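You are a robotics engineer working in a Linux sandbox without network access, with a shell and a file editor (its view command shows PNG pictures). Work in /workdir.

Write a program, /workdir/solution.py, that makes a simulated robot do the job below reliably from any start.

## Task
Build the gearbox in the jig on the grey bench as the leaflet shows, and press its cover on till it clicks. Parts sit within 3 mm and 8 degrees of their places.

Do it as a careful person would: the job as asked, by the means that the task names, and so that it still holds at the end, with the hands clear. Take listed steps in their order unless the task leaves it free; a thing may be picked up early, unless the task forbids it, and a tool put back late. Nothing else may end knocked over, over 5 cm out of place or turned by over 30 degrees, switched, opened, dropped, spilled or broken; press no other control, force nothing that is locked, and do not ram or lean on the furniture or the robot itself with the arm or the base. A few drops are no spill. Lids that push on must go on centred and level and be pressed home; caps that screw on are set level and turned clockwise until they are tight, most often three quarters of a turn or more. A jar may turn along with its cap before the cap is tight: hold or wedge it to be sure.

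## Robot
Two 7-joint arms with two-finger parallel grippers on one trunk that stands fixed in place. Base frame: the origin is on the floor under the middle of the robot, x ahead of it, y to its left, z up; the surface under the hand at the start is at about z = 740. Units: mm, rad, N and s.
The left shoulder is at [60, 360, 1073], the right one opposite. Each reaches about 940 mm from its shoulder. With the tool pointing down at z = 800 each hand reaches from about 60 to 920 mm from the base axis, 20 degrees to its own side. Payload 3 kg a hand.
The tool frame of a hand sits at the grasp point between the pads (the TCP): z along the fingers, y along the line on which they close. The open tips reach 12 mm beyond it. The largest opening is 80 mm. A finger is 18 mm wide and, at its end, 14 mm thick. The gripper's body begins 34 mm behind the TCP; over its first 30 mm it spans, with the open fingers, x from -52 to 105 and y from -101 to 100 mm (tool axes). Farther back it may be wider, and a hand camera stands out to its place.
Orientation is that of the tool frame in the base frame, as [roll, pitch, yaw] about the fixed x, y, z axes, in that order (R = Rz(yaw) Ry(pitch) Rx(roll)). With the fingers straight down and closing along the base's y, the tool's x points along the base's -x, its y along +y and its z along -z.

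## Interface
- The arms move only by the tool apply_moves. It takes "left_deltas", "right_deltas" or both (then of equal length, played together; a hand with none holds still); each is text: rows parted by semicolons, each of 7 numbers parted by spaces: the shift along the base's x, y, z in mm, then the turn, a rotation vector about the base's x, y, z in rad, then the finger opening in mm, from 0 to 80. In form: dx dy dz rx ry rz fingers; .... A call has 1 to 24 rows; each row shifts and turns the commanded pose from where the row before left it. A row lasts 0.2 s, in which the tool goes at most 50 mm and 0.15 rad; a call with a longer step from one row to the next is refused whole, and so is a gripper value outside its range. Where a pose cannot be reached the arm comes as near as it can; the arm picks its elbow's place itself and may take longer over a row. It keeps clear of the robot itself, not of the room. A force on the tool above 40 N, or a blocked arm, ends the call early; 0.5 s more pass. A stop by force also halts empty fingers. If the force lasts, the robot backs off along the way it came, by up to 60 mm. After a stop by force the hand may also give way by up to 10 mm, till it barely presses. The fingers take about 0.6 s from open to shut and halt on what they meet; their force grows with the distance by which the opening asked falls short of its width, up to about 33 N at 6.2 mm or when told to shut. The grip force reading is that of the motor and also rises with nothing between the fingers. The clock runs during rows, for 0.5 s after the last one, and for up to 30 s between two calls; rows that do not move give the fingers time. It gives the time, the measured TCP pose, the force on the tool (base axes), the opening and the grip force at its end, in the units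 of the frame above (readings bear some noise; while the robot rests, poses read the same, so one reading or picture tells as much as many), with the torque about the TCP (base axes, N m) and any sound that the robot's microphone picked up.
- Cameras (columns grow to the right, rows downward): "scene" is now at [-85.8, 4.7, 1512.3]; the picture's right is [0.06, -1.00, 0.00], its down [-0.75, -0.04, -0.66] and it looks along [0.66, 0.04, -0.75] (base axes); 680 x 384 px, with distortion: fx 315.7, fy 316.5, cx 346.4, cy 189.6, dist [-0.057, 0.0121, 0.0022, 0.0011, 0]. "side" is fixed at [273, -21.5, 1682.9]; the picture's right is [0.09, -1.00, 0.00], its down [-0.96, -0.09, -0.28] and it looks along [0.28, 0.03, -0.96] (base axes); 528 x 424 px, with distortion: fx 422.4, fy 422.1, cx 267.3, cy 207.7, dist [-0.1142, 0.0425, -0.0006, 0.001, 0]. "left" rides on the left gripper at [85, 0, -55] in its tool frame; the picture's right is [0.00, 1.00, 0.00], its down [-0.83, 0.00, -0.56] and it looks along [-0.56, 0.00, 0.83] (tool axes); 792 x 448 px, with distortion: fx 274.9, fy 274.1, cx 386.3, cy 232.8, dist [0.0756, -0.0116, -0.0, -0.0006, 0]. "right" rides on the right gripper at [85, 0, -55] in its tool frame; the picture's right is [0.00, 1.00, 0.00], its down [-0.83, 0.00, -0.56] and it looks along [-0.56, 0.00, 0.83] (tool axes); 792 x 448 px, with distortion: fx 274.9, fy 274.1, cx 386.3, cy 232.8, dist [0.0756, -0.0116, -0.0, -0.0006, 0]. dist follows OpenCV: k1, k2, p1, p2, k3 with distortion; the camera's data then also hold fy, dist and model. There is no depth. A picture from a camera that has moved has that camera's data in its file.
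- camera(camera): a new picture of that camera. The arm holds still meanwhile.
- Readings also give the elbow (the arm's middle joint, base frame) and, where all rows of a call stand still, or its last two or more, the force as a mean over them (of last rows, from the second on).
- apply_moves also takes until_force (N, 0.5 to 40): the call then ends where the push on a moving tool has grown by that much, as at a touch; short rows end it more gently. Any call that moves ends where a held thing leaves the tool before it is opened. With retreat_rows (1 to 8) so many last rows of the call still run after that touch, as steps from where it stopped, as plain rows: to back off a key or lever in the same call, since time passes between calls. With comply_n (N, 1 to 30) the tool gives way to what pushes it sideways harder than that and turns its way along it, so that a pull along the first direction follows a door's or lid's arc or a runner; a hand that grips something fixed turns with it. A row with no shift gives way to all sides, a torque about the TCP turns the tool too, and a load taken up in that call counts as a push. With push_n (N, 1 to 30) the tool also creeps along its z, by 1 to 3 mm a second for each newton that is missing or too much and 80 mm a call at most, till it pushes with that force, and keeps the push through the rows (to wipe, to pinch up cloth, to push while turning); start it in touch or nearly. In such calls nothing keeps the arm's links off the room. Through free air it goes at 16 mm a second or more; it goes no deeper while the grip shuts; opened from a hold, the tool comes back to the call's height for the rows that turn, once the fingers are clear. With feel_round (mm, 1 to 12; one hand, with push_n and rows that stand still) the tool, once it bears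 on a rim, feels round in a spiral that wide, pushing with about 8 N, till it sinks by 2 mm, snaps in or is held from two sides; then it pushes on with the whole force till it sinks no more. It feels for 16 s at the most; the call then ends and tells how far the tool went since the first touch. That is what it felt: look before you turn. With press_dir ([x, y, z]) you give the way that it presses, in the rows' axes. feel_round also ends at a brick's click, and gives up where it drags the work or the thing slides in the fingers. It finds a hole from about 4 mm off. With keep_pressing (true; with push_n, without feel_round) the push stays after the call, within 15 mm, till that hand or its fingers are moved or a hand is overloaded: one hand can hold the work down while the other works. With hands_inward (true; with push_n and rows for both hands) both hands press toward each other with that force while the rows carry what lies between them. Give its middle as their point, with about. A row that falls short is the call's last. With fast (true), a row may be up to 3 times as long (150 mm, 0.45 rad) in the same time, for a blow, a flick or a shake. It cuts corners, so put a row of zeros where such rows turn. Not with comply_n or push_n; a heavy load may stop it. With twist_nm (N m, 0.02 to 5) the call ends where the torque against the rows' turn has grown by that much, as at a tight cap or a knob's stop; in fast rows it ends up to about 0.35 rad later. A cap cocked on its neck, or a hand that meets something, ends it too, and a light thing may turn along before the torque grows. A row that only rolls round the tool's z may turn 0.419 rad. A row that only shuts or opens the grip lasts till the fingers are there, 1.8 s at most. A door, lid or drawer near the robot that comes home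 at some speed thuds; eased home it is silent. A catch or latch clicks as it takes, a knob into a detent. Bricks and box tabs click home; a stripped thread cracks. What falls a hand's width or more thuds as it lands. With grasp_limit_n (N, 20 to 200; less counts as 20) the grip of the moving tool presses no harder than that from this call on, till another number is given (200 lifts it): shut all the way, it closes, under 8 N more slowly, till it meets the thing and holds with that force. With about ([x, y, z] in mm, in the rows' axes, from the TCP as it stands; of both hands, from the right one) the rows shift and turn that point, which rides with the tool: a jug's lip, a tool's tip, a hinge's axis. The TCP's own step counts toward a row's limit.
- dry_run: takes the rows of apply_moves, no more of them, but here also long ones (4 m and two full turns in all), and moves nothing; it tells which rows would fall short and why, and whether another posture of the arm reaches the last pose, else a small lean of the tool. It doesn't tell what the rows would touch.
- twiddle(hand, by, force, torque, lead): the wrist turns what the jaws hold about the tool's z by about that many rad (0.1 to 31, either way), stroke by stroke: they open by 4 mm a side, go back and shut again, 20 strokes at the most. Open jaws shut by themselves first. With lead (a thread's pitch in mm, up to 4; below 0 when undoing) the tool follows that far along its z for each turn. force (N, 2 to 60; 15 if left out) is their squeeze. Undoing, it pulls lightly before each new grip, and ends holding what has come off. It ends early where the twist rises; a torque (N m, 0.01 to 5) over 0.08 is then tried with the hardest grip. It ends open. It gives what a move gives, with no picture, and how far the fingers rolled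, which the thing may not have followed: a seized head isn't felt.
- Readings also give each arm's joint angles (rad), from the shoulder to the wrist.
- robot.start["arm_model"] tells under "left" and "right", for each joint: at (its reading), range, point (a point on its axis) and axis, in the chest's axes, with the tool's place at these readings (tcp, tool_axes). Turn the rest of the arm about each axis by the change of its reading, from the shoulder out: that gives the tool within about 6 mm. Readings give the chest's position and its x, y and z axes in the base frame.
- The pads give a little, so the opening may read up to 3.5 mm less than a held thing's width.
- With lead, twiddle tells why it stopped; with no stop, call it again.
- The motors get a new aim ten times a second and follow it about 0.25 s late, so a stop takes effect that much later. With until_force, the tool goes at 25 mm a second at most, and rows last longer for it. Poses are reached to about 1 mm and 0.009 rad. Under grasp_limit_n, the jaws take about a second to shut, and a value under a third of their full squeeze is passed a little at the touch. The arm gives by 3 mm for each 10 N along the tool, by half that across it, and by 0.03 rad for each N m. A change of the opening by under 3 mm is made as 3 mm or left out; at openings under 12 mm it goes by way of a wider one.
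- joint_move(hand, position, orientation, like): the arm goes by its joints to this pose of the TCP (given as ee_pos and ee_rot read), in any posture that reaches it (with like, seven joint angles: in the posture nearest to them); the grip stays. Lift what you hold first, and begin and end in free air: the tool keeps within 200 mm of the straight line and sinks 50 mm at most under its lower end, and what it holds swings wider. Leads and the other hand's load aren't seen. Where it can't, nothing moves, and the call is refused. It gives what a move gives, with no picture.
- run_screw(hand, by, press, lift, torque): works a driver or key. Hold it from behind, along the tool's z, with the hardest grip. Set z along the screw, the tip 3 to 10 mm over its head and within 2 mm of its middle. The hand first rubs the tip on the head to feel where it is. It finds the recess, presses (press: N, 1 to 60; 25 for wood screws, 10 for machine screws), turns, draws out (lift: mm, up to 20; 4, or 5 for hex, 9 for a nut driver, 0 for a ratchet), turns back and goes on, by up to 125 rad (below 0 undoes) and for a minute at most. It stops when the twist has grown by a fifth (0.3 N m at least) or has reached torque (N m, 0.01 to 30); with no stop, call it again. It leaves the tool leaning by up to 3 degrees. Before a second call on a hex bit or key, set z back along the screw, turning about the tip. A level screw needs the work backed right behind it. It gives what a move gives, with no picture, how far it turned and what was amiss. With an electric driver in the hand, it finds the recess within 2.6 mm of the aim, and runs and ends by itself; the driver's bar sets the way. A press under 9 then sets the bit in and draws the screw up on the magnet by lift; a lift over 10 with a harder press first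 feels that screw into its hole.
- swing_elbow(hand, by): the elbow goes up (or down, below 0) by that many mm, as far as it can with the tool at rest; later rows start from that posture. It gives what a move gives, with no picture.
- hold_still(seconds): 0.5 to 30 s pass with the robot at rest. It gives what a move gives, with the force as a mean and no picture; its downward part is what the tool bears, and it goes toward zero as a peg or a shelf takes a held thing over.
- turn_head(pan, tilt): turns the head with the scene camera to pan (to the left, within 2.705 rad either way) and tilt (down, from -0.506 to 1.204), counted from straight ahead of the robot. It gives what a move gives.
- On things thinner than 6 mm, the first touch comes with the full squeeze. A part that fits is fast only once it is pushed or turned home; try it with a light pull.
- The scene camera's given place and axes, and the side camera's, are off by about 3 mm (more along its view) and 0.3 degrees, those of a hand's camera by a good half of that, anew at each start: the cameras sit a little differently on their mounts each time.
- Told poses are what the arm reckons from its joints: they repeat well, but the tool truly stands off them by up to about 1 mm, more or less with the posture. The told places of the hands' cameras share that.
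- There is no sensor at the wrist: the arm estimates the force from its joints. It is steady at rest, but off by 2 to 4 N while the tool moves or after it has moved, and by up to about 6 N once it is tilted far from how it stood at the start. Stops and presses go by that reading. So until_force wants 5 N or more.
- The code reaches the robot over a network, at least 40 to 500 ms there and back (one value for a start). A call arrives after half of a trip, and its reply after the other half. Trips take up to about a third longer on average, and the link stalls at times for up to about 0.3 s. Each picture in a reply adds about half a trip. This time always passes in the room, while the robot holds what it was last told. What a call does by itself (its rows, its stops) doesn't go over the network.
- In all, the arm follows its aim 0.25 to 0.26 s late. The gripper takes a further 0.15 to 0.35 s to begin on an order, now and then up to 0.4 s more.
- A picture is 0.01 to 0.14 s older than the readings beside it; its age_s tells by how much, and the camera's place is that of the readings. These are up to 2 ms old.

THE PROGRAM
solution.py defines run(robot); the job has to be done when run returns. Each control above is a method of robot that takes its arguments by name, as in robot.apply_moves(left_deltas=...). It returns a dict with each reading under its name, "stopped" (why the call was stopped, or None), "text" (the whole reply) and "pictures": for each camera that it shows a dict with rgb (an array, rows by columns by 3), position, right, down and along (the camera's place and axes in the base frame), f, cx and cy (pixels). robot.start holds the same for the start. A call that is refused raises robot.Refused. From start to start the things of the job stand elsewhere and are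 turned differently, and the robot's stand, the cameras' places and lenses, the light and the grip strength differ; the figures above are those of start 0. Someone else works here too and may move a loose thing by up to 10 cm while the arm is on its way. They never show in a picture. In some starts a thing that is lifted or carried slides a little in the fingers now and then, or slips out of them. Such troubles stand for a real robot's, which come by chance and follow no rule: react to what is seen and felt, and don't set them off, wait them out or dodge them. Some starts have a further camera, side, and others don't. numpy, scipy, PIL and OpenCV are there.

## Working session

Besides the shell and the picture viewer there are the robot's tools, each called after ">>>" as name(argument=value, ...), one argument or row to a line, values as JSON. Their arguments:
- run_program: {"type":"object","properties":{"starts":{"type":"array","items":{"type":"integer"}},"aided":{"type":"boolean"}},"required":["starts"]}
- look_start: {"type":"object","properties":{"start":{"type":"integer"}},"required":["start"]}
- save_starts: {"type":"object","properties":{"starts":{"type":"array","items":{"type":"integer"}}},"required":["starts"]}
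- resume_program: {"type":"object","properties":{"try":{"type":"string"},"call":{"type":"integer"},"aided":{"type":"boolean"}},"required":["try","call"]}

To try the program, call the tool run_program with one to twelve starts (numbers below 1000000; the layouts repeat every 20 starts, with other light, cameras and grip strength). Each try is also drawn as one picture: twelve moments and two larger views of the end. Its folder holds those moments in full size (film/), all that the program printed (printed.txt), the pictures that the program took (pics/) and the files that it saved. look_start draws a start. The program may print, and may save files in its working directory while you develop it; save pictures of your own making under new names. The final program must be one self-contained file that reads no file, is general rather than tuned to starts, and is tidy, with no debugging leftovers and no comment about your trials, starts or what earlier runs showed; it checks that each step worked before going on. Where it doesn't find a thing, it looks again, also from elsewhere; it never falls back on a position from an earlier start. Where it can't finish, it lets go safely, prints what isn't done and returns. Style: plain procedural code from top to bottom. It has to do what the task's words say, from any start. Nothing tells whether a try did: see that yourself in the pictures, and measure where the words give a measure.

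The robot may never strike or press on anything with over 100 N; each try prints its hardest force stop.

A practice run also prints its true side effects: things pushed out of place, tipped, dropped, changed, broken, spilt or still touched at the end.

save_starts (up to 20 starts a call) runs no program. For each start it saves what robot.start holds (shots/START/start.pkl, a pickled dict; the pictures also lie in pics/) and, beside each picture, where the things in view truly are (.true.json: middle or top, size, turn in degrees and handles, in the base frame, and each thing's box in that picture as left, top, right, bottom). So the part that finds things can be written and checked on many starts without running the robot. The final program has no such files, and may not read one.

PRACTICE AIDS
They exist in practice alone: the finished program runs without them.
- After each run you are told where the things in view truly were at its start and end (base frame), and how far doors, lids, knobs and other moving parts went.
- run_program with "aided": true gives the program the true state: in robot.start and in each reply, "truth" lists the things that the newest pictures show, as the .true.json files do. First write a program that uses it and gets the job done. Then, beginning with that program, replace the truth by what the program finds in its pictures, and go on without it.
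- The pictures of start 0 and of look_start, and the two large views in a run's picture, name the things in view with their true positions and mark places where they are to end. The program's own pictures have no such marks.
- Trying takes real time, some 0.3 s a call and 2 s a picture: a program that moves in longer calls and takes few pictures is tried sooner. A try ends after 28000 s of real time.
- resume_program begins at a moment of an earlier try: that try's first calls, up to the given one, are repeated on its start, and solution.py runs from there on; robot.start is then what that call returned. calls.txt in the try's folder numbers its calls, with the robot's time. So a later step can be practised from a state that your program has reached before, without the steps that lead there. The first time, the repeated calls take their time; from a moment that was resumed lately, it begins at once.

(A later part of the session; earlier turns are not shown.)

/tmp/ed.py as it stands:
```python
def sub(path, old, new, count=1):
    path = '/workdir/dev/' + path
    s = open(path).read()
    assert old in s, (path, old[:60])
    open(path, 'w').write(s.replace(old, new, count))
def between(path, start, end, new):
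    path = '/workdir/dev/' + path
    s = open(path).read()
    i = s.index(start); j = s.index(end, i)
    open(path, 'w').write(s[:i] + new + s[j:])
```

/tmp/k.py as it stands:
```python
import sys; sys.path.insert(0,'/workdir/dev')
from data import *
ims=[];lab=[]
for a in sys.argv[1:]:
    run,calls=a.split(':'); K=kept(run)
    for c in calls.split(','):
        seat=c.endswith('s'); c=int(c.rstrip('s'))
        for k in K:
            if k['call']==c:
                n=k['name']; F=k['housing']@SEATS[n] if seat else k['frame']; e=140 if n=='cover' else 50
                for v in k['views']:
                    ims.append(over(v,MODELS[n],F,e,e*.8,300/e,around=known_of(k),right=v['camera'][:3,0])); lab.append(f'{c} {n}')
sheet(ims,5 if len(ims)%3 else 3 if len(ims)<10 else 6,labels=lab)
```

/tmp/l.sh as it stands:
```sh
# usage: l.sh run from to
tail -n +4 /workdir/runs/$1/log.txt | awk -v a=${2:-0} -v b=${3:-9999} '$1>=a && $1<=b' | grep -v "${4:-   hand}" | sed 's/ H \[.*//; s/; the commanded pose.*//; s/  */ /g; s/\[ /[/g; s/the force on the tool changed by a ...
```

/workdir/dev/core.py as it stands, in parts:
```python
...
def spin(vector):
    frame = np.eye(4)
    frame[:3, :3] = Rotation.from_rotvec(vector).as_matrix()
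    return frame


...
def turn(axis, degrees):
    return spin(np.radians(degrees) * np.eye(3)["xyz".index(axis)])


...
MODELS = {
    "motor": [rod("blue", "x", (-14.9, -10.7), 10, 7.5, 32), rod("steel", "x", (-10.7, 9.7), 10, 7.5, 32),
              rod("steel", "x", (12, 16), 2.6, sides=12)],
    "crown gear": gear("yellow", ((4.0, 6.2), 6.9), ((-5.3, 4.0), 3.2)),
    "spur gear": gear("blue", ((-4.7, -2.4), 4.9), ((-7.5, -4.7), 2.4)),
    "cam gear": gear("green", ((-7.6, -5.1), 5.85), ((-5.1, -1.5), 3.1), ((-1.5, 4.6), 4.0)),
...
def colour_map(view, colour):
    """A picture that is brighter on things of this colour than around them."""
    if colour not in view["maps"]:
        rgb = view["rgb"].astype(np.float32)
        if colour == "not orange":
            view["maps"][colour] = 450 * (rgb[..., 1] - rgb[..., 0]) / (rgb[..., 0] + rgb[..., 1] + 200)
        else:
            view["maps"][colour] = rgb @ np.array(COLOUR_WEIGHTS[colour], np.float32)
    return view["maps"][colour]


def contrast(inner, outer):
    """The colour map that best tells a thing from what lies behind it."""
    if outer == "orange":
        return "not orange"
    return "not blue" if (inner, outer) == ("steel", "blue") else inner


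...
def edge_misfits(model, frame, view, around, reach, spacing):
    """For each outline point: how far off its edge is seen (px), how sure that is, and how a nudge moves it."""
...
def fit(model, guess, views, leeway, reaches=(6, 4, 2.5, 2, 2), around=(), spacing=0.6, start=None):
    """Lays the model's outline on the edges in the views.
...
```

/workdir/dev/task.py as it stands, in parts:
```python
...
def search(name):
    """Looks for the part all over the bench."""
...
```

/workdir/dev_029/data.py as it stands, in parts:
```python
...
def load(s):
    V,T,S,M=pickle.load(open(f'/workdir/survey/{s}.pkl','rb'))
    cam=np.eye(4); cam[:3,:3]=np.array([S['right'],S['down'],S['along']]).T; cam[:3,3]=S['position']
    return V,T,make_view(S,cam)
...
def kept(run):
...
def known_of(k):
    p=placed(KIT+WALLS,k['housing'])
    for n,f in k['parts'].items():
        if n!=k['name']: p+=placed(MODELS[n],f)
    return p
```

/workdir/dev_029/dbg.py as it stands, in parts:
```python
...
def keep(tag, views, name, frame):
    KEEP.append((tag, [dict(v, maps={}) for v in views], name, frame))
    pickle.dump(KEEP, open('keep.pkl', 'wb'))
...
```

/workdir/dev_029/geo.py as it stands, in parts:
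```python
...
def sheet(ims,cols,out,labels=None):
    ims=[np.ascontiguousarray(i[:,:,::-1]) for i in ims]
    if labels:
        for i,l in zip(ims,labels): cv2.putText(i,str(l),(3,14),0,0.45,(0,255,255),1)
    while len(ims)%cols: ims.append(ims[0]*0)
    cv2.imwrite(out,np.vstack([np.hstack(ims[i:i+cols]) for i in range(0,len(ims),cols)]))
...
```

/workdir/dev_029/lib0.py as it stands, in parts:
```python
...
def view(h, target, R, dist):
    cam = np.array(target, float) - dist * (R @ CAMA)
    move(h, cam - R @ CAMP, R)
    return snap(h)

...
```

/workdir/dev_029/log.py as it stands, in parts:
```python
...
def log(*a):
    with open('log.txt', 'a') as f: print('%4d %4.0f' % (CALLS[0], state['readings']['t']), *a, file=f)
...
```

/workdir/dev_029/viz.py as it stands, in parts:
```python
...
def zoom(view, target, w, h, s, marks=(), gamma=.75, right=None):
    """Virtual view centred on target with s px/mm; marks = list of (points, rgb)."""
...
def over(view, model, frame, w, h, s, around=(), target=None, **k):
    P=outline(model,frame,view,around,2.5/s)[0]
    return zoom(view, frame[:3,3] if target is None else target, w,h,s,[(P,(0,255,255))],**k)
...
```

View /tmp/a.png

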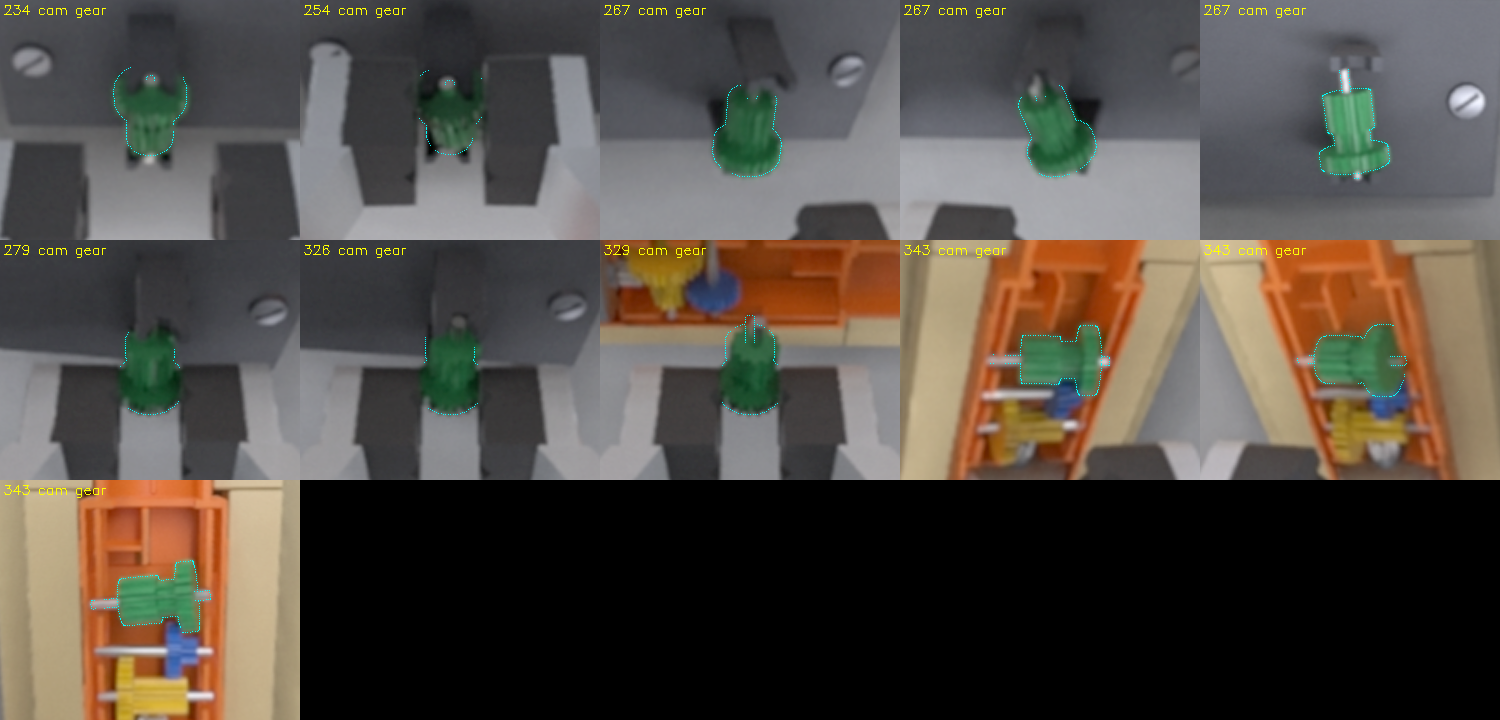

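```bash
cd /workdir; for r in 029_start40 029_start41 029_start44 029_start48 031_start42 031_start43 031_start45 031_start46 031_start47 031_start49 031_start50 031_start51; do echo "== $r"; sh /tmp/l.sh $r | grep "look.* gear.*SEAT\|plan cam.*seat" | awk '!s[$3 $4]++' | sed "s/\['[^S]*SEAT//; s/take.*drop/drop/" | cut -c1-90 | tr '\n' '|'; echo; done; python /tmp/k.py 031_start42:240,279
```

```text
== 029_start40
 209 377 look crown gear left  [0.1 0.2 0.6 -1.2 -0.1 -0.5] T[0.1 0. -0.6] y-90 t22| 261 454 look spur gear left  [0.2 -0.1 0.3 0. -0.2 -0.6] T[0.3 0.5 -0.2] y-90 t22| 283 486 plan cam gear left seat c6.9 (11.7, 17.7) drop 7.5| 307 527 look cam gear left  [0.2 0.1 0.4 1.4 -0.1 -0.3] T[0.3 0.1 -0.2] y-90 t22|
== 029_start41
 193 310 look crown gear left  [0.8 0.1 0.2 -2.6 -0. -0.5] T[0.3 0.8 -1.3] y-90 t22| 236 371 look spur gear left  [0. -0.4 0.3 0.3 -0. 0.3] T[0. 0.4 -1.4] y-89 t22| 254 394 plan cam gear left seat c6.8 (11.7, 17.7) drop 7.5| 283 439 look cam gear left  [0. -0.6 0.3 -0. -0.1 1.9] T[0.2 1.1 -1.1] y-88 t22|
== 029_start44
 182 266 look crown gear left  [0.5 -0.9 0.9 -2.7 0.1 -0.4] T[0.7 -0.1 -0.9] y-90 t52| 254 358 look spur gear left  [0.7 -0.4 -0.4 -2. 0.1 -0.8] T[0.4 0.7 0.3] y-90 t22| 272 377 plan cam gear left seat c6.3 (11.7, 17.7) drop 7.0| 317 432 look cam gear left  [0.5 -0.6 0.6 0.4 0.2 0. ] T[0.5 0.1 -0.5] y-90 t22|
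== 029_start48
 134 217 look crown gear left  [-0.4 -0.1 0.3 -1.7 -0.1 -0.2] T[0.3 -0. -0.3] y-90 t22| 181 279 look spur gear left  [0.5 -0.3 0.2 0.9 -0.1 -0.9] T[-0.5 0.3 -0.2] y-91 t22| 199 300 plan cam gear left seat c6.9 (11.7, 17.7) drop 7.5| 233 349 look cam gear left  [0.3 -0.4 0. 0.1 -0.1 -0.1] T[0.5 -0. -0. ] y-90 t22|
== 031_start42
 183 269 look crown gear left  [0.7 0. 0.5 -1.8 0. -0.5] T[-0.3 -0.5 -0.8] y-90 t22| 227 317 look spur gear left  [0.7 -0.3 0.1 -0.3 0. -1.5] T[-0.1 0.1 -0.7] y-91 t68| 245 335 plan cam gear left seat c6.8 (11.7, 17.7) drop 7.5| 279 375 look cam gear left  [2.7 1. 1.5 -8. -1.1 14.3] T[-0.2 -0.4 -1. ] y-109 t77|
== 031_start43
 165 214 look crown gear right  [0.5 -0.3 0.5 -2.3 -0.4 0.4] T[0.3 0.2 -0.5] y-90 t22| 213 266 look spur gear right  [0.2 0.1 -0.2 -1.6 -0.5 0.6] T[-0.1 -0.8 0.1] y-90 t68| 231 283 plan cam gear right seat c7.0 (11.7, 17.7) drop 7.5| 343 419 look cam gear right  [1.3 0.5 1.8 -8.6 -1.1 6.7] T[0.5 -0.2 -0.9] y-87 t24|
== 031_start45
 185 280 look crown gear right  [2.8 -0.3 3. -1.1 -0.2 0.5] T[-0.3 0.1 -1.5] y-90 t22| 258 376 look spur gear left  [0.2 -0.1 0.3 1.3 -0.3 -1.5] T[0.3 -0.7 -0.4] y-91 t22| 276 396 plan cam gear left seat c6.9 (11.7, 17.7) drop 7.5| 308 440 look cam gear left  [0.5 -0. 0.1 -0.3 -0.3 -1.4] T[0.3 0. 0. ] y-91 t22|
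== 031_start46
 258 484 look crown gear left  [0.5 -0.4 0.4 -1.5 0.1 -0.9] T[0.4 -0.1 -0.4] y-91 t22| 310 564 look spur gear left  [0.2 -0.4 0. 0.3 0.1 0.6] T[0.5 0.1 0.4] y-89 t22| 328 590 plan cam gear left seat c6.8 (11.7, 17.7) drop 7.5| 359 643 look cam gear left  [0.3 0.2 0.2 1. 0.1 -1.1] T[0. 0.7 -0.1] y-91 t22|
== 031_start47
 171 275 look crown gear left  [-0.1 -0.5 0.1 -0.7 -0.2 -0.5] T[-1.2 -0.1 -0.7] y-90 t22| 219 328 look spur gear left  [0.1 0.1 0.4 -0.5 -0.1 0.3] T[-0.6 -0.1 -0.8] y-89 t22| 237 346 plan cam gear left seat c7.0 (11.7, 17.7) drop 7.5| 262 383 look cam gear left  [-0.4 0.2 0.2 0.8 -0.1 -0.8] T[-0.9 0.1 -0.4] y-90 t22|
== 031_start49
 127 211 look crown gear left  [-0.5 0.3 0.5 -2.4 0.2 -0.9] T[-0.8 -0. -1.1] y-90 t22| 169 266 look spur gear left  [0.2 0. 0.6 0.9 0.2 0.3] T[-0.8 0.5 -0.9] y-89 t22| 212 326 plan cam gear left seat c0.1 (12.2, 18.2) drop 4.0| 245 376 look cam gear left  [0.1 0.3 0.2 -0.9 0.3 0.7] T[0.1 0.5 -0.8] y-89 t22|
== 031_start50
 148 235 look crown gear left  [-0.4 -0.1 0.7 -1.7 -0. -1. ] T[-0.8 0.2 -0.4] y-90 t22| 200 299 look spur gear left  [0.1 0.2 -0.1 -1.4 -0.1 0.4] T[-1.2 1.2 0.1] y-89 t22| 218 320 plan cam gear left seat c6.9 (11.7, 17.7) drop 7.5| 242 356 look cam gear left  [0.7 0.2 0.1 0.6 -0.1 -0.2] T[-1. 0.2 -0.2] y-90 t22|
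== 031_start51
 127 188 look crown gear right  [-0.1 -0.4 0.2 -1.7 -0.1 -0.5] T[0.1 0.4 -0.6] y-91 t22| 178 248 look spur gear left  [0.1 -0. 0.1 0.7 -0.1 -0.9] T[-0. -0.1 -0.1] y-90 t22| 196 266 plan cam gear left seat c7.0 (11.7, 17.7) drop 7.5| 225 301 look cam gear left  [-0.1 0.2 -0. 1.2 -0.1 0. ] T[-0.2 0.1 -0.2] y-90 t22|
```

```bash
cd /workdir; sh /tmp/l.sh 031_start45 100 225 xxx | cut -c1-170; for s in 42 46 47 49 50; do echo == $s; sh /tmp/l.sh 031_start$s | grep "!!\|\.\. \|RELAY\|NO PL" | grep -v "until_force': 5\|snap" | cut -c1-110; done
```

```text
 106 175 look crown gear left ['0.96'] at [520.9 -62.5 744.7] moved [-0.9 -0.8 -0.5 2.1 -0. -0. ] T[0.1 -0.5 0.3] y-56 t22
 108 175 plan crown gear left seat c0.3 (2.2, 8.2) take [520.9 -64.9 761.5] y-56 p0 r22 put [619.8 -3.6 777.8] y-89 p0 r0 drop 4.0
 111 180 hand [-0.1 -0.1 -1.2] [-1.5 0.5 -0.7] 0.96 gap 7.7 T[0.1 -0.5 0.3] y-56 t22 
 117 187 hand [-0. -0.3 -1.4] [-0.9 -0. -0.8] 0.91 gap 1.0 T[0. -0.4 0.2] y-57 t22 
 119 189 !!  {} stopped in row 4 (left hand): the held thing left the tool
 119 191 .. travel ['left', 'crown gear'] False
 130 203 look crown gear left ['0.07', '0.91'] at [524.5 -58.3 744.6] moved [2. -22.9 -8.9 4.4 1.7 7.2] T[0.5 0.3 0.4] y-56 t22
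 137 217 look crown gear left ['0.95'] at [524.5 -58.2 744.7] moved [-0.1 0.2 0.1 0.4 0.2 0.5] T[0.5 0.2 0.3] y-56 t22
 140 223 plan crown gear right seat c1.3 (2.2, 8.2) take [524.5 -60.6 761.5] y124 p0 r-22 put [619.8 -3.6 777.8] y90 p0 r0 drop 4.0
 156 244 look crown gear right ['0.95'] at [525.4 -58.5 746.2] moved [0.8 1.1 1.1 -0.3 -0.4 -1. ] T[-0.4 0.5 -1.2] y-56 t22
 158 244 plan crown gear right seat c0.3 (2.2, 8.2) take [525.4 -60.9 762.9] y123 p0 r-22 put [620.7 -4.2 779. ] y90 p0 r0 drop 4.0
 161 249 hand [0.3 0.2 -1.2] [-1. 0.2 0.2] 0.99 gap 7.3 T[-0.4 0.5 -1.2] y-56 t22 
 168 257 hand [0.1 -1.2 -1.1] [0.1 -0. 0.1] 0.77 gap 1.0 T[0.8 -1.4 -1.1] y-53 t24 
 171 262 hand [-0. -1.2 -1.1] [-0.9 0. -0.1] 0.67 gap 1.0 T[-1.1 -2.6 -1.5] y-90 t10 Hagain [0.3 0. -0.1] 0.82
 185 280 look crown gear right ['0.91'] SEAT [2.8 -0.3 3. -1.1 -0.2 0.5] T[-0.3 0.1 -1.5] y-90 t22
 187 280 plan crown gear right seat c0.0 (2.2, 8.2) take [620.8 -7.1 778.4] y90 p0 r1 put [620.7 -4.4 779.4] y90 p0 r0 drop 4.0
 190 285 hand [0.1 0. -2.6] [-0.2 -0.3 0.5] 0.95 gap 7.7 T[-0.3 0.1 -1.5] y-90 t22 Hagain [0.1 0. 0. ] 0.91
 198 294 hand [-0.1 0.2 -0.3] [0.3 -0. 0.1] 0.36 gap 1.0 T[-0.4 0.1 -1.5] y-90 t22 Hagain [0.2 0.3 0.1] 0.83
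 201 298 hand [-0. 0.1 -0.4] [-0.3 -0. 0. ] 0.31 gap 1.0 T[-1. -0.3 -0.9] y-90 t22 Hagain [0.1 0.1 -0. ] 0.94
 213 315 look crown gear right ['0.95'] SEAT [0.1 -0.1 0.1 -1.5 -0.3 1.3] T[-0.5 0.4 -1.5] y-89 t22
== 42
 62 109 .. take ['motor'] None
 291 388 .. take ['cam gear'] None
 313 414 !!  {} stopped in row 2 (right hand): the held thing left the tool
 316 419 .. take ['cam gear'] None
 342 446 .. take ['cam gear'] None
 387 496 !!  {'until_force': 8} stopped in row 2 (left hand): touch
 396 508 .. fit_housing ['left'] False
 410 527 .. take ['cam gear'] None
 431 554 plan plunger right RELAY c27.1 (30, 36) take [636. -109.7 765.4] y178 p-25 r0 put [540.6 30. 759.1] y
 467 605 plan plunger right RELAY c67.0 (30, 36) take [538.1 30.4 755. ] y0 p1 r0 put [546.3 30. 756.7] y0 p29
 502 661 plan plunger right RELAY c32.7 (30, 36) take [543. 30.3 756.9] y-178 p42 r0 put [540.7 20.7 755.7] y6
 527 696 plan plunger right RELAY c47.9 (30, 36) take [544.5 26.1 757.2] y59 p29 r1 put [350.7 24. 755.9] y30 
 571 783 plan plunger left RELAY c28.5 (30, 36) take [355. 26.5 756.6] y-153 p46 r0 put [536.2 29.9 755.3] y0 
== 46
 50 108 plan motor right RELAY c16.4 (20, 26) take [503.5 158.4 757.9] y102 p0 r0 put [494.6 -21.5 758.4] y-30
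 66 142 !!  {'until_force': 8} stopped in row 2 (right hand): touch
 84 176 .. look_at ['motor', 'right'] False
 164 315 .. search ['motor'] True
 417 732 plan lever left RELAY c67.6 (13, 19) take [668.4 -20.3 754.3] y-146 p0 r0 put [489.1 -16.9 754. ] y-9
 443 793 plan lever left RELAY c71.2 (13, 19) take [490.3 -22.5 753.6] y-89 p0 r-1 put [489.1 -21.9 754.6] y-9
 478 858 plan lever left RELAY c57.8 (28.6, 34.6) take [497.4 -25.2 755.7] y24 p46 r0 put [293.9 -24.4 755.9] 
 492 884 .. take ['lever'] None
 496 894 .. in_reach ['right'] False
 514 931 plan lever left RELAY c50.8 (28.6, 34.6) take [460.5 -33.4 755.9] y-123 p44 r0 put [293.7 -25.1 755.9
 638 1152 plan cover right RELAY c19.1 (72.1, 78.1) take [756.3 -139. 755.7] y2 p-8 r0 put [439.6 -1.2 756.1] 
== 47
 55 94 .. look_at ['motor', 'right'] False
 87 143 .. search ['motor'] True
== 49
 180 282 plan cam gear left RELAY c17.4 (11.7, 17.7) take [569.4 163.2 770.8] y0 p-1 r0 put [467.7 0. 756.7] y
 400 600 plan cover left RELAY c19.5 (72.1, 78.1) take [736.1 -20.1 759.4] y175 p27 r0 put [437.8 48.8 758.6] 
 416 627 !!  {} stopped in row 4 (left hand): the held thing left the tool
 416 628 .. travel ['left', 'cover'] False
 443 665 plan cover left RELAY c20.2 (72.1, 78.1) take [733.2 -21. 760.8] y175 p45 r0 put [433.5 48.9 759.9] y
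 463 702 !!  {'until_force': 8} stopped in row 2 (left hand): touch
== 50
 90 148 plan crown gear left RELAY c20.5 (13.8, 19.8) take [777. 157.9 756.7] y-143 p20 r0 put [606. 67.9 755.
 254 374 plan plunger right RELAY c31.9 (30, 36) take [684.8 -59.3 765.7] y178 p-18 r1 put [591.9 80. 757. ] y
 304 449 plan plunger left RELAY c17.0 (30, 36) take [591.1 77.9 756. ] y0 p0 r1 put [599.5 80. 756.2] y0 p29 
 329 485 plan plunger left RELAY c30.2 (30, 36) take [593.7 79.5 757.4] y179 p42 r-1 put [600.9 88.5 755.3] y-
 406 614 plan lever right RELAY c21.9 (6.4, 9.9) take [699.2 -120.4 760.6] y85 p19 r0 put [601.1 77.1 760.8] y
 452 695 !!  {'until_force': 8} stopped in row 2 (left hand): touch
```

```bash
cd /workdir; cat > /tmp/h.py <<'E'
import re,glob,sys,collections,numpy as np
np.set_printoptions(precision=1,suppress=True,linewidth=200)
rows=collections.defaultdict(list)
for f in sorted(sum((glob.glob(f'/workdir/runs/{a}*/log.txt') for a in sys.argv[1:]),[])):
    L=open(f).read().split('\n'); run=f.split('/')[-2][-2:]
    for i,l in enumerate(L):
        m=re.search(r'plan (.*?) (left|right) (seat|RELAY) c\S+ \((\S+),',l)
        if not m: continue
        H=[];out=''
        for l2 in L[i+1:]:
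            if '   hand' in l2:
                a=re.findall(r'\[([^\]]*)\]',l2); H.append((np.array(a[0].split(),float),np.array(a[1].split(),float),float(re.search(r'\] (\d\.\d\d) gap',l2).group(1))))
            elif ' look ' in l2:
                s=re.search(r'SEAT \[([^\]]*)\]',l2)
                if s:
                    e=np.array(s.group(1).split(),float); out='ok' if np.linalg.norm(e[:3])<2 and np.linalg.norm(e[3:])<5.5 else 'BAD'
                break
            elif 'plan' in l2: break
        if len(H)==3: rows[m.group(1),m.group(4)].append((run,m.group(3)[0],out,H))
for k,v in sorted(rows.items()):
    print(k)
    print('  '+'; '.join('%s%s %s '%(r,t,o if o=='BAD' else '')+' '.join('%.1f,%.1f'%tuple(h[0][:2]) for h in H[1:])+' r%.0f'%np.abs(H[2][1]).max() for r,t,o,H in v))
E
python /tmp/h.py 029 031
```

```text
('cam gear', '11.7')
  40s  0.0,-0.3 -0.1,0.3 r0; 41s  -0.0,-0.2 -0.1,-1.7 r2; 44s  0.0,-0.3 -0.0,0.5 r0; 48s  -0.0,-0.1 -0.0,0.3 r0; 42s BAD -0.1,-0.3 -0.1,0.1 r1; 43s BAD 0.6,-0.3 0.8,-0.0 r2; 45s  -0.2,-0.1 -0.1,0.3 r1; 46s  -0.2,-0.2 -0.1,0.2 r0; 47s  -0.0,0.3 -0.1,0.7 r1; 49R  0.0,-0.0 -0.1,0.3 r0; 50s  0.0,-0.0 0.0,0.4 r1; 51s  -0.0,-0.0 -0.0,0.4 r0
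('cam gear', '12.2')
  42s BAD -0.3,-0.1 -0.1,-0.1 r2; 43s BAD 0.1,-0.2 0.2,-0.4 r3; 49s  -0.1,-0.4 -0.1,-0.6 r2
('cover', '24')
  41s  -0.0,0.0 0.0,0.0 r0; 48s  -0.1,-0.1 -0.1,-0.1 r2; 42s  -0.1,0.1 -0.1,0.1 r4; 46s  0.0,0.7 0.0,0.7 r1; 47s  -0.0,0.2 -0.0,0.1 r1; 49s  -0.1,-0.3 -0.1,-0.5 r2; 50s  -0.0,-0.0 -0.0,-0.0 r1
('cover', '72.1')
  48R  -0.1,-0.6 -0.0,-0.6 r1; 46R  -0.2,0.4 -0.2,0.4 r1; 49R  -0.2,1.5 -0.2,1.2 r1
('crown gear', '13.8')
  44R  -0.2,0.5 -0.2,0.5 r1; 50R  0.1,0.8 0.1,0.8 r1
('crown gear', '2.2')
  40s  -0.3,-0.0 0.0,-0.1 r2; 41s  -0.1,-0.0 0.0,0.2 r1; 44s  -0.1,-0.3 0.1,-0.3 r0; 48s  -0.0,0.3 0.1,0.5 r0; 42s  0.2,-0.1 0.3,0.0 r1; 43s  0.0,-0.3 -0.1,-0.3 r2; 45s BAD 0.1,-1.2 -0.0,-1.2 r1; 45s  -0.1,0.2 -0.0,0.1 r0; 46s  0.1,0.2 0.1,0.4 r1; 47s  0.0,0.8 0.3,0.7 r1; 49s  -0.1,-0.4 0.2,-0.6 r1; 50s  -0.1,-0.1 0.1,-0.1 r0; 51s  -0.1,-0.1 0.1,1.6 r2
('lever', '13')
  46R  0.2,-2.1 -0.0,-0.0 r1; 46R  -0.2,0.7 -0.2,0.7 r3
('lever', '28.6')
  46R  0.1,0.8 -0.0,0.8 r4
('lever', '6.4')
  41R  -0.1,0.1 -0.0,0.0 r1; 41s  -0.1,0.2 -0.1,0.1 r1; 48s  -0.1,0.1 0.0,0.2 r2; 42s  0.0,0.2 -0.1,0.3 r1; 46s  0.1,-0.4 -0.1,-0.4 r1; 47s  0.0,0.9 0.2,1.0 r4; 49s  0.1,-0.0 -0.1,-0.1 r1; 50R  0.9,-0.5 -0.1,0.1 r2; 50s  -0.0,-0.3 -0.1,-0.3 r1
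('motor', '20')
  40s  0.2,-0.4 0.2,-0.2 r3; 41R  -0.0,0.5 -0.0,0.5 r1; 41s  0.9,0.4 -0.0,0.3 r0; 44s  1.0,-0.2 -0.1,-0.1 r1; 48s  -0.0,0.0 0.0,-0.0 r1; 42s BAD 0.0,-0.1 0.1,0.0 r1; 42s  -0.1,0.2 -0.0,0.3 r1; 43s  0.1,-0.3 0.0,-0.3 r1; 45s  0.9,0.5 0.1,0.5 r0; 46R  0.1,0.1 0.1,0.0 r0; 46s  0.1,0.4 0.0,0.2 r1; 47s  -0.0,0.3 -0.0,0.2 r1; 49s  -0.7,-0.6 0.1,0.6 r1; 50s  0.1,0.1 -0.0,0.0 r0; 51s  0.1,0.3 0.0,0.4 r0
('plunger', '30')
  44R  -0.1,0.1 -0.1,-0.4 r4; 44R  -0.1,-0.1 -0.1,-0.2 r3; 44R  0.2,1.7 0.1,1.5 r3; 44R  -0.1,1.6 -0.1,1.4 r3; 44R  -0.2,2.2 -0.2,2.1 r4; 44R  0.1,1.9 0.3,1.7 r6; 44R  0.2,1.6 0.1,1.3 r3; 44R  -0.1,1.1 0.3,0.7 r4; 44R  -0.1,1.4 -0.1,1.2 r2; 44R  -0.1,2.4 -0.1,2.2 r2; 44R  -0.1,1.4 -0.2,1.3 r6; 42R  -0.0,-0.0 0.2,-0.2 r2; 42R  -0.2,1.0 -0.1,1.0 r3; 42R  0.1,0.8 -0.0,1.0 r4; 42R  0.1,1.0 -0.8,0.5 r2; 42R  -0.0,0.3 -0.3,0.9 r6; 45R  0.1,1.6 0.1,1.8 r5; 45R  -0.0,1.4 -0.1,1.3 r3; 50R  -0.1,-0.0 -0.0,-0.2 r0; 50R  -0.0,2.0 0.1,2.0 r2; 50R  0.3,1.6 0.3,1.9 r1; 51R  -0.0,0.2 0.2,-0.8 r5
('plunger', '7.5')
  40s  -0.0,0.3 0.1,1.8 r7; 41s BAD 0.0,0.5 0.0,0.7 r1; 48s  0.0,0.2 0.1,2.0 r10; 42s  -0.2,1.1 0.1,2.7 r10; 45s BAD 0.0,0.2 -0.1,-0.3 r3; 46s  -0.0,0.2 -0.0,1.8 r9; 47s  0.0,-0.1 0.0,0.6 r4; 49s  0.1,0.1 -0.0,1.7 r8; 50s  -0.2,1.9 -0.1,3.2 r9; 51s BAD 0.2,-0.1 0.3,0.6 r5
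('spur gear', '2.3')
  40s  -0.1,0.3 0.0,0.0 r1; 44s  0.0,0.2 0.1,-0.1 r1; 48s  -0.1,0.2 -0.2,-0.1 r0; 42s  -0.0,0.2 0.0,-0.1 r0; 43s  0.0,0.0 0.0,0.0 r0; 45s  -0.0,-0.0 0.0,-0.2 r0; 46s  0.1,0.1 0.0,-0.1 r1; 47s  0.0,0.2 0.1,0.1 r1; 49s  -0.0,-0.1 0.0,-0.3 r1; 50s  0.1,0.4 0.1,0.0 r1; 51s  -0.0,0.2 0.0,-0.1 r1
```

```bash
cd /workdir; cat > /tmp/v.py <<'E'
import sys; sys.path.insert(0,'/workdir/dev')
from data import *
ims=[];lab=[]
for run,calls in (('031_start51',[236,269,296]),('031_start45',[421,453,480]),('029_start44',[374,538])):
    for k in kept(run):
        if k['call'] in calls and k['tag']=='look':
            for v in k['views']:
                ims.append(zoom(v,k['frame'][:3,3],40,30,6.5,right=v['camera'][:3,0],gamma=1)); lab.append(f"{run[-2:]} {k['call']} t{k['truth']['white plunger']['tilt']:.0f}")
sheet(ims,6,labels=lab)
E
python /tmp/v.py; python - <<'E'
import json,glob
t=json.load(open('/workdir/shots/0/pics/'+[f for f in __import__('os').listdir('/workdir/shots/0/pics') if 'scene.true' in f][0]))
t=t if isinstance(t,list) else t.get('things',t)
print([x for x in t if 'plunger' in x['name']])
E
```

```text
[{'name': 'white plunger', 'centre': [575.0, -160.0, 757.0], 'size': [30.0, 8.0, 7.0], 'yaw': 90.0, 'tilt': 0, 'foot_top_z': [753.0, 760.0], 'box': [407, 191, 417, 194]}]
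```

View /tmp/a.png

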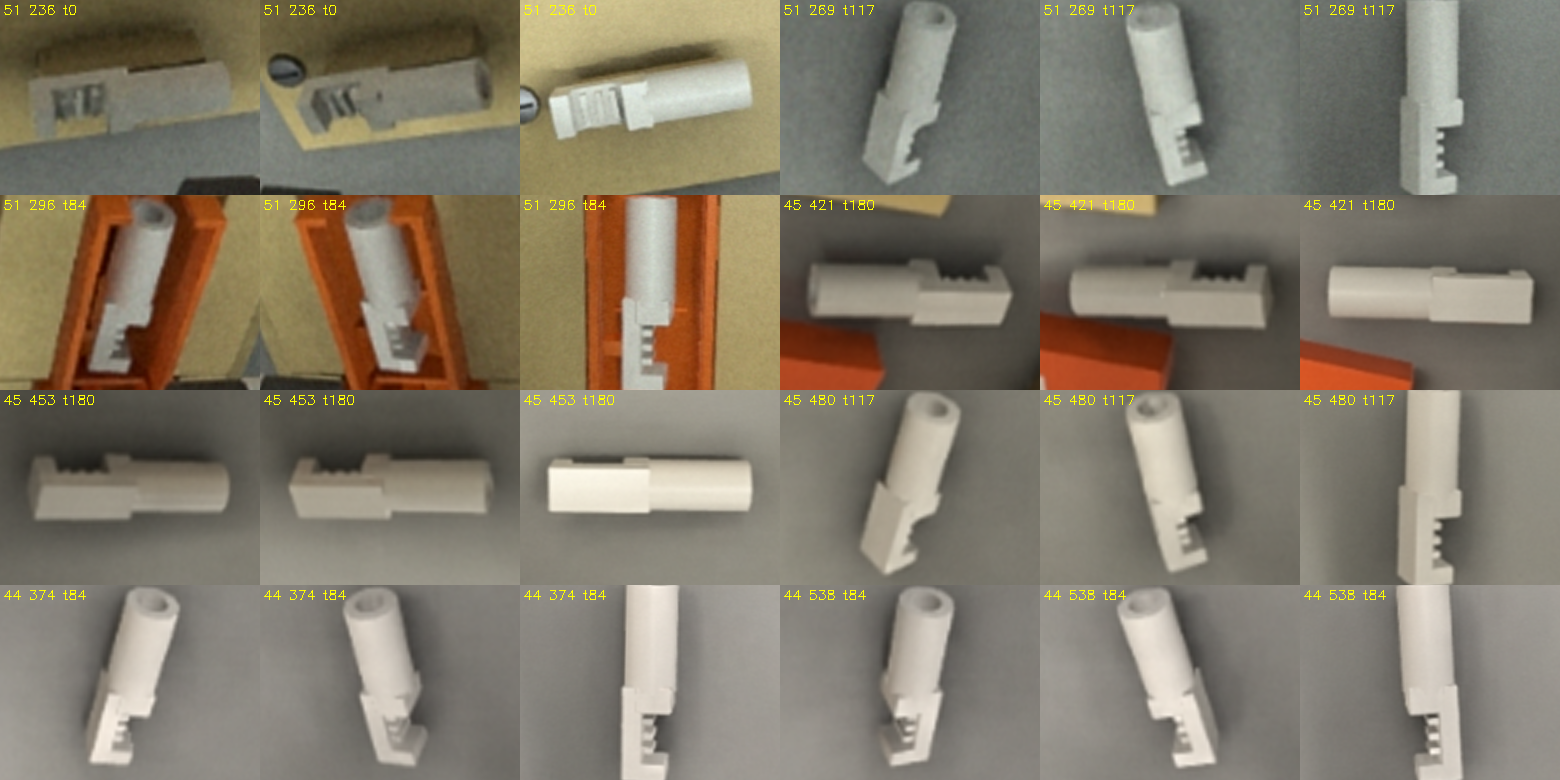

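```bash
cd /tmp; cat > e1.py <<'E'
from ed import *
sub('core.py', '''        if colour == "not orange":
            view["maps"][colour] = 450 * (rgb[..., 1] - rgb[..., 0]) / (rgb[..., 0] + rgb[..., 1] + 200)
''', '''        if colour in ("not orange", "not tan"):
            red, other = rgb[..., 0], rgb[..., 1 if colour == "not orange" else 2]
            view["maps"][colour] = 450 * (other - red) / (red + other + 200)
''')
sub('core.py', '''    if outer == "orange":
        return "not orange"
    return "not blue" if (inner, outer) == ("steel", "blue") else inner''', '''    if outer == "orange" or (inner, outer) in (("steel", "blue"), ("white", "tan")):
        return "not " + outer
    return inner''')
E
python e1.py; cat > /tmp/v.py <<'E'
import sys,glob; sys.path.insert(0,'/workdir/dev')
from data import *
R=[0,45,-45,84,-84,117,-117,180]
print(R)
for r in sorted(glob.glob('/workdir/runs/029*/keep.pkl')+glob.glob('/workdir/runs/031*/keep.pkl')):
    run=r.split('/')[-2]
    for k in kept(run):
        if k['name']=='plunger' and k['tag']=='look':
            t=k['truth']['white plunger']; F=k['frame']
            if np.linalg.norm(np.array(t['centre'])-F[:3,3])>4: continue
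            F=F@spin([-np.arctan2(F[2,1],F[2,2]),0,0]); kn=known_of(k)
            res=[fit(MODELS['plunger'],F@turn('x',a),k['views'],(2,2,2,2,4,4),(3,2,2),kn,0.4) for a in R]
            s=np.array([x[1] for x in res]); i=s.argmax(); good=[j for j,a in enumerate(R) if abs(abs(a)-t['tilt'])<10]
            G=res[i][0]
            print(run[-2:],k['call'],'t%d'%t['tilt'],R[i],'%.2f'%s[i],'margin %.2f'%(max(s[good],default=0)-max(np.delete(s,good))), 'BAD' if i not in good else '', (np.array(t['centre'])-G[:3,3]).round(1), end=' | ')
    print()
E
OMP_NUM_THREADS=1 python /tmp/v.py
```

```text
[0, 45, -45, 84, -84, 117, -117, 180]
40 325 t0 0 0.91 margin 0.10  [ 0.4 -0.2  0. ] | 40 356 t0 0 0.86 margin 0.10  [ 0.4  0.5 -0.8] | 
41 300 t0 0 0.72 margin 0.04  [ 0.2 -0.4  0.3] | 41 329 t0 0 0.84 margin 0.04  [-0.1 -0.  -1.2] | 41 443 t0 0 0.95 margin 0.07  [ 0.2  0.5 -2.2] | 
44 328 t0 0 0.86 margin 0.06  [ 0.3 -0.3  0.3] | 44 367 t84 -84 0.90 margin 0.03  [-0.1  0.2  0.2] | 44 374 t84 -84 0.92 margin 0.06  [-0.1  0.3  0. ] | 44 400 t84 84 0.90 margin 0.07  [0.3 0.2 0.2] | 44 437 t84 84 0.95 margin 0.06  [ 0.1 -0.4  0.3] | 44 444 t84 84 0.92 margin 0.06  [ 0.1 -0.6  0.2] | 44 469 t84 -84 0.92 margin 0.07  [ 0.3 -0.3  0.4] | 44 476 t84 -84 0.92 margin 0.07  [ 0.3 -0.2  0.1] | 44 502 t84 84 0.92 margin 0.09  [-0.1  0.3  0.1] | 44 531 t84 84 0.95 margin 0.01  [ 0.3  0.5 -0.1] | 44 538 t84 84 0.87 margin 0.10  [-0.  -0.1  0.2] | 44 551 t84 84 0.80 margin 0.03  [ 1.  -0.3  0.4] | 44 578 t84 180 0.80 margin -0.00 BAD [0.6 0.5 0.4] | 44 611 t180 180 0.88 margin 0.09  [ 0.3  0.7 -0. ] | 44 618 t180 180 0.92 margin 0.13  [0.4 0.7 0.1] | 44 729 t117 117 0.95 margin 0.03  [ 0.  -0.1  0.2] | 44 739 t117 117 0.82 margin 0.07  [ 0.3 -0.7  0.6] | 44 764 t84 84 0.93 margin 0.02  [-0.3  0.3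  0.3] | 44 799 t84 -84 0.86 margin 0.07  [ 0.6 -0.1  0.2] | 44 806 t84 180 0.84 margin -0.00 BAD [ 0.3 -0.3  0.2] | 
48 249 t0 0 0.88 margin 0.07  [-0.1  0.1  0.3] | 48 275 t0 0 0.92 margin 0.07  [ 0.3 -0.2 -0.8] | 48 361 t0 0 0.83 margin 0.09  [-0.4 -0.6 -1.2] | 
42 429 t0 0 0.85 margin 0.05  [-0.1 -0.4  0. ] | 42 465 t117 -117 0.96 margin 0.01  [ 0.1 -0.4 -0. ] | 42 500 t84 -84 0.92 margin 0.03  [ 0.2 -0.2  0.1] | 42 525 t0 0 0.94 margin 0.07  [ 0.3 -0.5  0.1] | 42 569 t84 84 0.94 margin 0.08  [-0.1 -0.5  0.1] | 42 594 t0 0 0.90 margin 0.10  [ 0.   0.5 -0.5] | 42 617 t0 0 0.83 margin 0.05  [ 0.  -0.1 -1. ] | 42 698 t0 0 0.95 margin 0.09  [ 0.2 -0.7 -1.2] | 

45 324 t0 0 0.97 margin 0.11  [ 0.1 -0.2 -0. ] | 45 355 t180 180 0.95 margin 0.06  [-0.4 -0.3 -0.7] | 45 362 t180 180 0.98 margin 0.09  [-0.2 -0.3 -0.7] | 45 407 t180 180 0.97 margin 0.05  [-1.2  0.2 -0.8] | 45 421 t180 180 0.96 margin 0.05  [-1.3  0.1 -0.3] | 45 453 t180 180 0.95 margin 0.04  [-1.2  0.4 -0.7] | 45 480 t117 -117 0.96 margin 0.01  [-0.1  0.2 -0.8] | 45 505 t117 -117 0.90 margin 0.02  [-0.6  0.2 -2.1] | 
46 375 t0 0 0.95 margin 0.11  [0.3 0.2 0.1] | 46 406 t0 0 0.89 margin 0.06  [ 0.4  0.5 -0.8] | 46 619 t0 0 0.94 margin 0.05  [ 0.3  0.6 -0.4] | 
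47 279 t0 0 0.87 margin 0.12  [-0.3 -0.3  0.1] | 47 313 t0 0 0.90 margin 0.09  [ 0.3  0.  -0.7] | 47 391 t0 0 0.93 margin 0.11  [-0.1 -0.6 -0.8] | 
49 261 t0 0 0.82 margin 0.04  [-0.4  0.4 -0.7] | 49 304 t0 0 0.84 margin 0.11  [-0.6 -0.2 -1.7] | 49 382 t0 0 0.84 margin 0.08  [-0.3  0.9 -1.5] | 
50 252 t0 0 0.94 margin 0.05  [-0.4 -0.7 -0.5] | 50 282 t117 -117 0.96 margin 0.08  [-0.3 -0.5 -0.3] | 50 302 t117 -117 0.92 margin 0.02  [-1.   0.6  0.3] | 50 327 t84 -84 0.89 margin 0.05  [-0.6  1.2 -0.2] | 50 354 t0 0 0.99 margin 0.10  [-0.8 -0.1  0.2] | 50 394 t0 0 0.91 margin 0.07  [-0.9  0.9 -0.5] | 50 496 t0 0 0.91 margin 0.05  [-1.2  0.7 -0.7] | 
51 236 t0 0 0.78 margin 0.03  [0.3 0.3 0.1] | 51 269 t117 -117 0.95 margin 0.01  [ 0.1 -0.4 -0.5] | 51 296 t84 180 0.84 margin -0.00 BAD [-0.5  0.  -1.7] | 
```

```bash
cat > /tmp/v.py <<'E'
import sys,glob,pickle; sys.path.insert(0,'/workdir/dev')
from data import *
R=[0,84,-84,117,-117,180]
D=[]
for r in sorted(glob.glob('/workdir/runs/029*/keep.pkl')+glob.glob('/workdir/runs/031*/keep.pkl')):
    run=r.split('/')[-2]
    for k in kept(run):
        if k['name']=='plunger' and k['tag']=='look':
            t=k['truth']['white plunger']; F=k['frame']
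            if np.linalg.norm(np.array(t['centre'])-F[:3,3])>4: continue
            F=F@spin([-np.arctan2(F[2,1],F[2,2]),0,0]); kn=known_of(k)
            res=[fit(MODELS['plunger'],F@turn('x',a),k['views'],(2,2,2,2,4,4),(3,2,2),kn,0.4) for a in R]
            for v in k['views']: v['maps']={}
            D.append((run[-2:],k['call'],t['tilt'],res,k['views'],kn))
pickle.dump(D,open('/tmp/plD.pkl','wb'))
ims=[];lab=[]
for run,call,t,res,V,kn in D:
    if (run,call) in (('51',269),('44',578),('51',236)):
        for a,(F,s) in zip(R,res):
            if a in ((0,-117) if call!=578 else (84,180)):
                for v in V: ims.append(over(v,MODELS['plunger'],F,40,36,6.5,around=kn,right=v['camera'][:3,0],gamma=1)); lab.append(f'{run} {call} t{t} h{a} {s:.2f}')
sheet(ims,6,labels=lab)
E
OMP_NUM_THREADS=1 python /tmp/v.py
```

```text
(no output)
```

View /tmp/a.png

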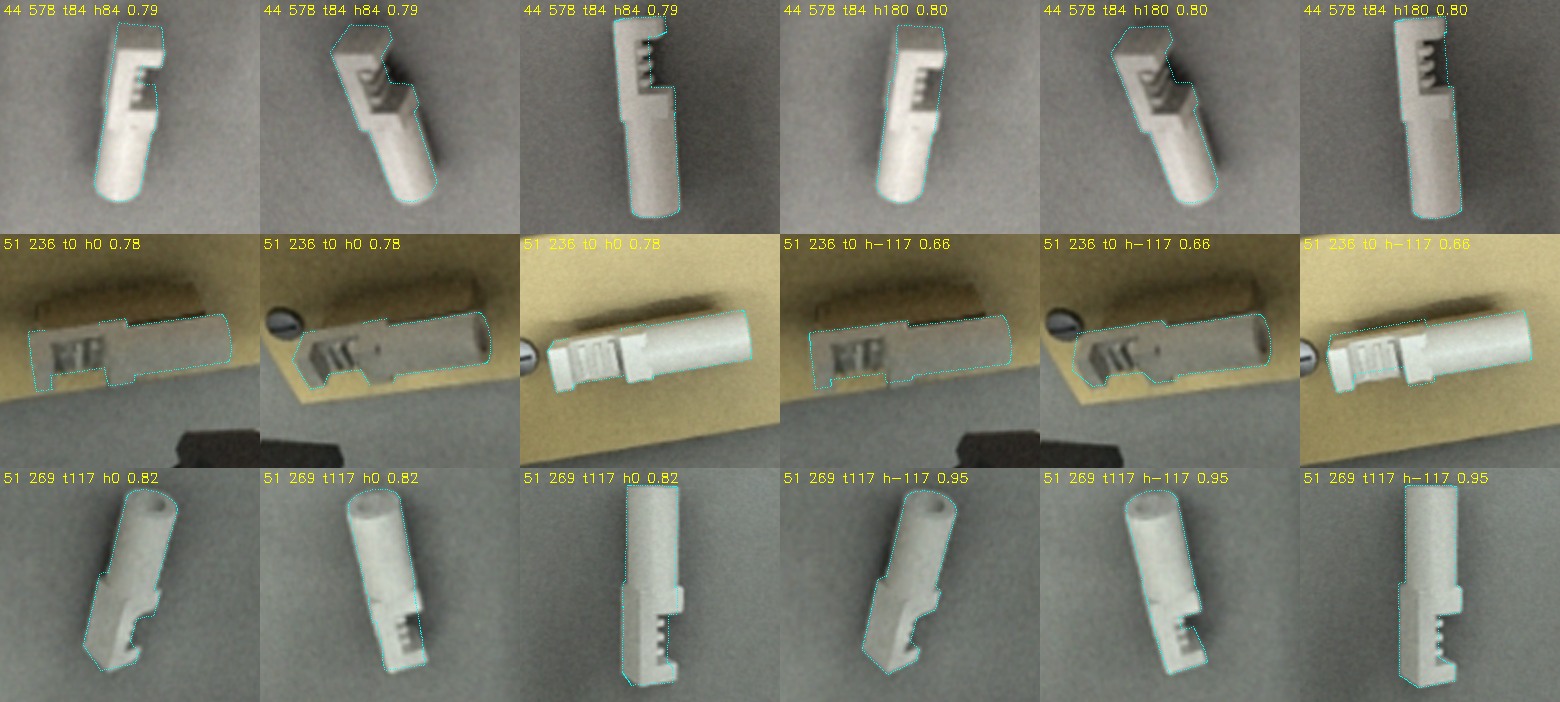

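```bash
cat > /tmp/v.py <<'E'
import sys,glob,pickle; sys.path.insert(0,'/workdir/dev')
from data import *
R=[0,84,-84,117,-117,180]
D=pickle.load(open('/tmp/plD.pkl','rb')); M=MODELS['plunger']
out=[]
for run,call,t,res,V,kn in D:
    F=max(res,key=lambda r:r[1])[0]; F=F@spin([-np.arctan2(F[2,1],F[2,2]),0,0])
    res=[fit(M,F@turn('x',a),V,(2,2,2,.02,4,4),(3,2),kn,0.4) for a in R]
    s=np.array([x[1] for x in res])
    s2=[]
    for G,_ in res:
        m,w,_s=map(np.concatenate,zip(*[edge_misfits(M,G,v,kn,2,0.4) for v in V]))
        s2.append(np.mean(w*np.exp(-(m/0.9)**2)))
    good=[j for j,a in enumerate(R) if abs(abs(a)-t)<10]
    def mg(s):
        s=np.array(s); return '%.2f/%.2f'%(max(s[good])-max(np.delete(s,good)), max(s[good])-s[0] if t else max(s[good])-max(s[1:]))
    out.append(f'{run} {call} t{t} {mg(s)} {mg(s2)}')
print(' | '.join(out))
E
OMP_NUM_THREADS=1 python /tmp/v.py
```

```text
40 325 t0 0.13/0.13 0.14/0.14 | 40 356 t0 0.11/0.11 0.06/0.06 | 41 300 t0 0.04/0.04 0.07/0.07 | 41 329 t0 0.06/0.06 -0.01/-0.01 | 41 443 t0 0.06/0.06 0.03/0.03 | 44 328 t0 0.09/0.09 0.10/0.10 | 44 367 t84 0.09/0.11 0.14/0.14 | 44 374 t84 0.10/0.10 0.14/0.14 | 44 400 t84 0.07/0.07 0.07/0.07 | 44 437 t84 0.09/0.17 0.12/0.15 | 44 444 t84 0.12/0.13 0.15/0.15 | 44 469 t84 0.05/0.05 0.08/0.08 | 44 476 t84 0.12/0.12 0.15/0.15 | 44 502 t84 0.09/0.09 0.10/0.10 | 44 531 t84 0.06/0.13 0.13/0.16 | 44 538 t84 0.10/0.12 0.05/0.05 | 44 551 t84 0.04/0.20 0.02/0.15 | 44 578 t84 0.11/0.15 0.06/0.11 | 44 611 t180 0.09/0.16 0.12/0.14 | 44 618 t180 0.14/0.15 0.14/0.14 | 44 729 t117 0.15/0.15 0.15/0.15 | 44 739 t117 0.08/0.18 0.02/0.13 | 44 764 t84 0.02/0.02 0.01/0.01 | 44 799 t84 0.07/0.08 0.09/0.09 | 44 806 t84 0.10/0.15 0.11/0.13 | 48 249 t0 0.08/0.08 0.08/0.08 | 48 275 t0 0.07/0.07 0.07/0.07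 | 48 361 t0 0.11/0.11 0.09/0.09 | 42 429 t0 0.09/0.09 0.13/0.13 | 42 465 t117 0.28/0.29 0.32/0.34 | 42 500 t84 0.04/0.04 0.02/0.02 | 42 525 t0 0.07/0.07 0.12/0.12 | 42 569 t84 0.11/0.13 0.14/0.14 | 42 594 t0 0.11/0.11 0.07/0.07 | 42 617 t0 0.08/0.08 0.03/0.03 | 42 698 t0 0.06/0.06 0.08/0.08 | 45 324 t0 0.11/0.11 0.10/0.10 | 45 355 t180 0.05/0.14 0.11/0.19 | 45 362 t180 0.09/0.09 0.10/0.10 | 45 407 t180 0.06/0.22 0.07/0.25 | 45 421 t180 0.07/0.22 0.07/0.23 | 45 453 t180 0.05/0.18 0.06/0.20 | 45 480 t117 0.28/0.28 0.31/0.31 | 45 505 t117 0.32/0.32 0.29/0.29 | 46 375 t0 0.12/0.12 0.10/0.10 | 46 406 t0 0.08/0.08 0.04/0.04 | 46 619 t0 0.05/0.05 0.05/0.05 | 47 279 t0 0.12/0.12 0.05/0.05 | 47 313 t0 0.09/0.09 0.09/0.09 | 47 391 t0 0.04/0.04 0.04/0.04 | 49 261 t0 0.04/0.04 0.04/0.04 | 49 304 t0 0.08/0.08 0.03/0.03 | 49 382 t0 0.09/0.09 0.09/0.09 | 50 252 t0 0.08/0.08 0.13/0.13 | 50 282 t117 0.17/0.17 0.23/0.23 | 50 302 t117 0.24/0.25 0.26/0.26 | 50 327 t84 0.10/0.17 0.14/0.16 | 50 354 t0 0.10/0.10 0.13/0.13 | 50 394 t0 0.07/0.07 0.05/0.05 | 50 496 t0 0.01/0.01 -0.00/-0.00 | 51 236 t0 0.03/0.03 0.06/0.06 | 51 269 t117 0.27/0.27 0.27/0.27 | 51 296 t84 0.09/0.16 0.15/0.18
```

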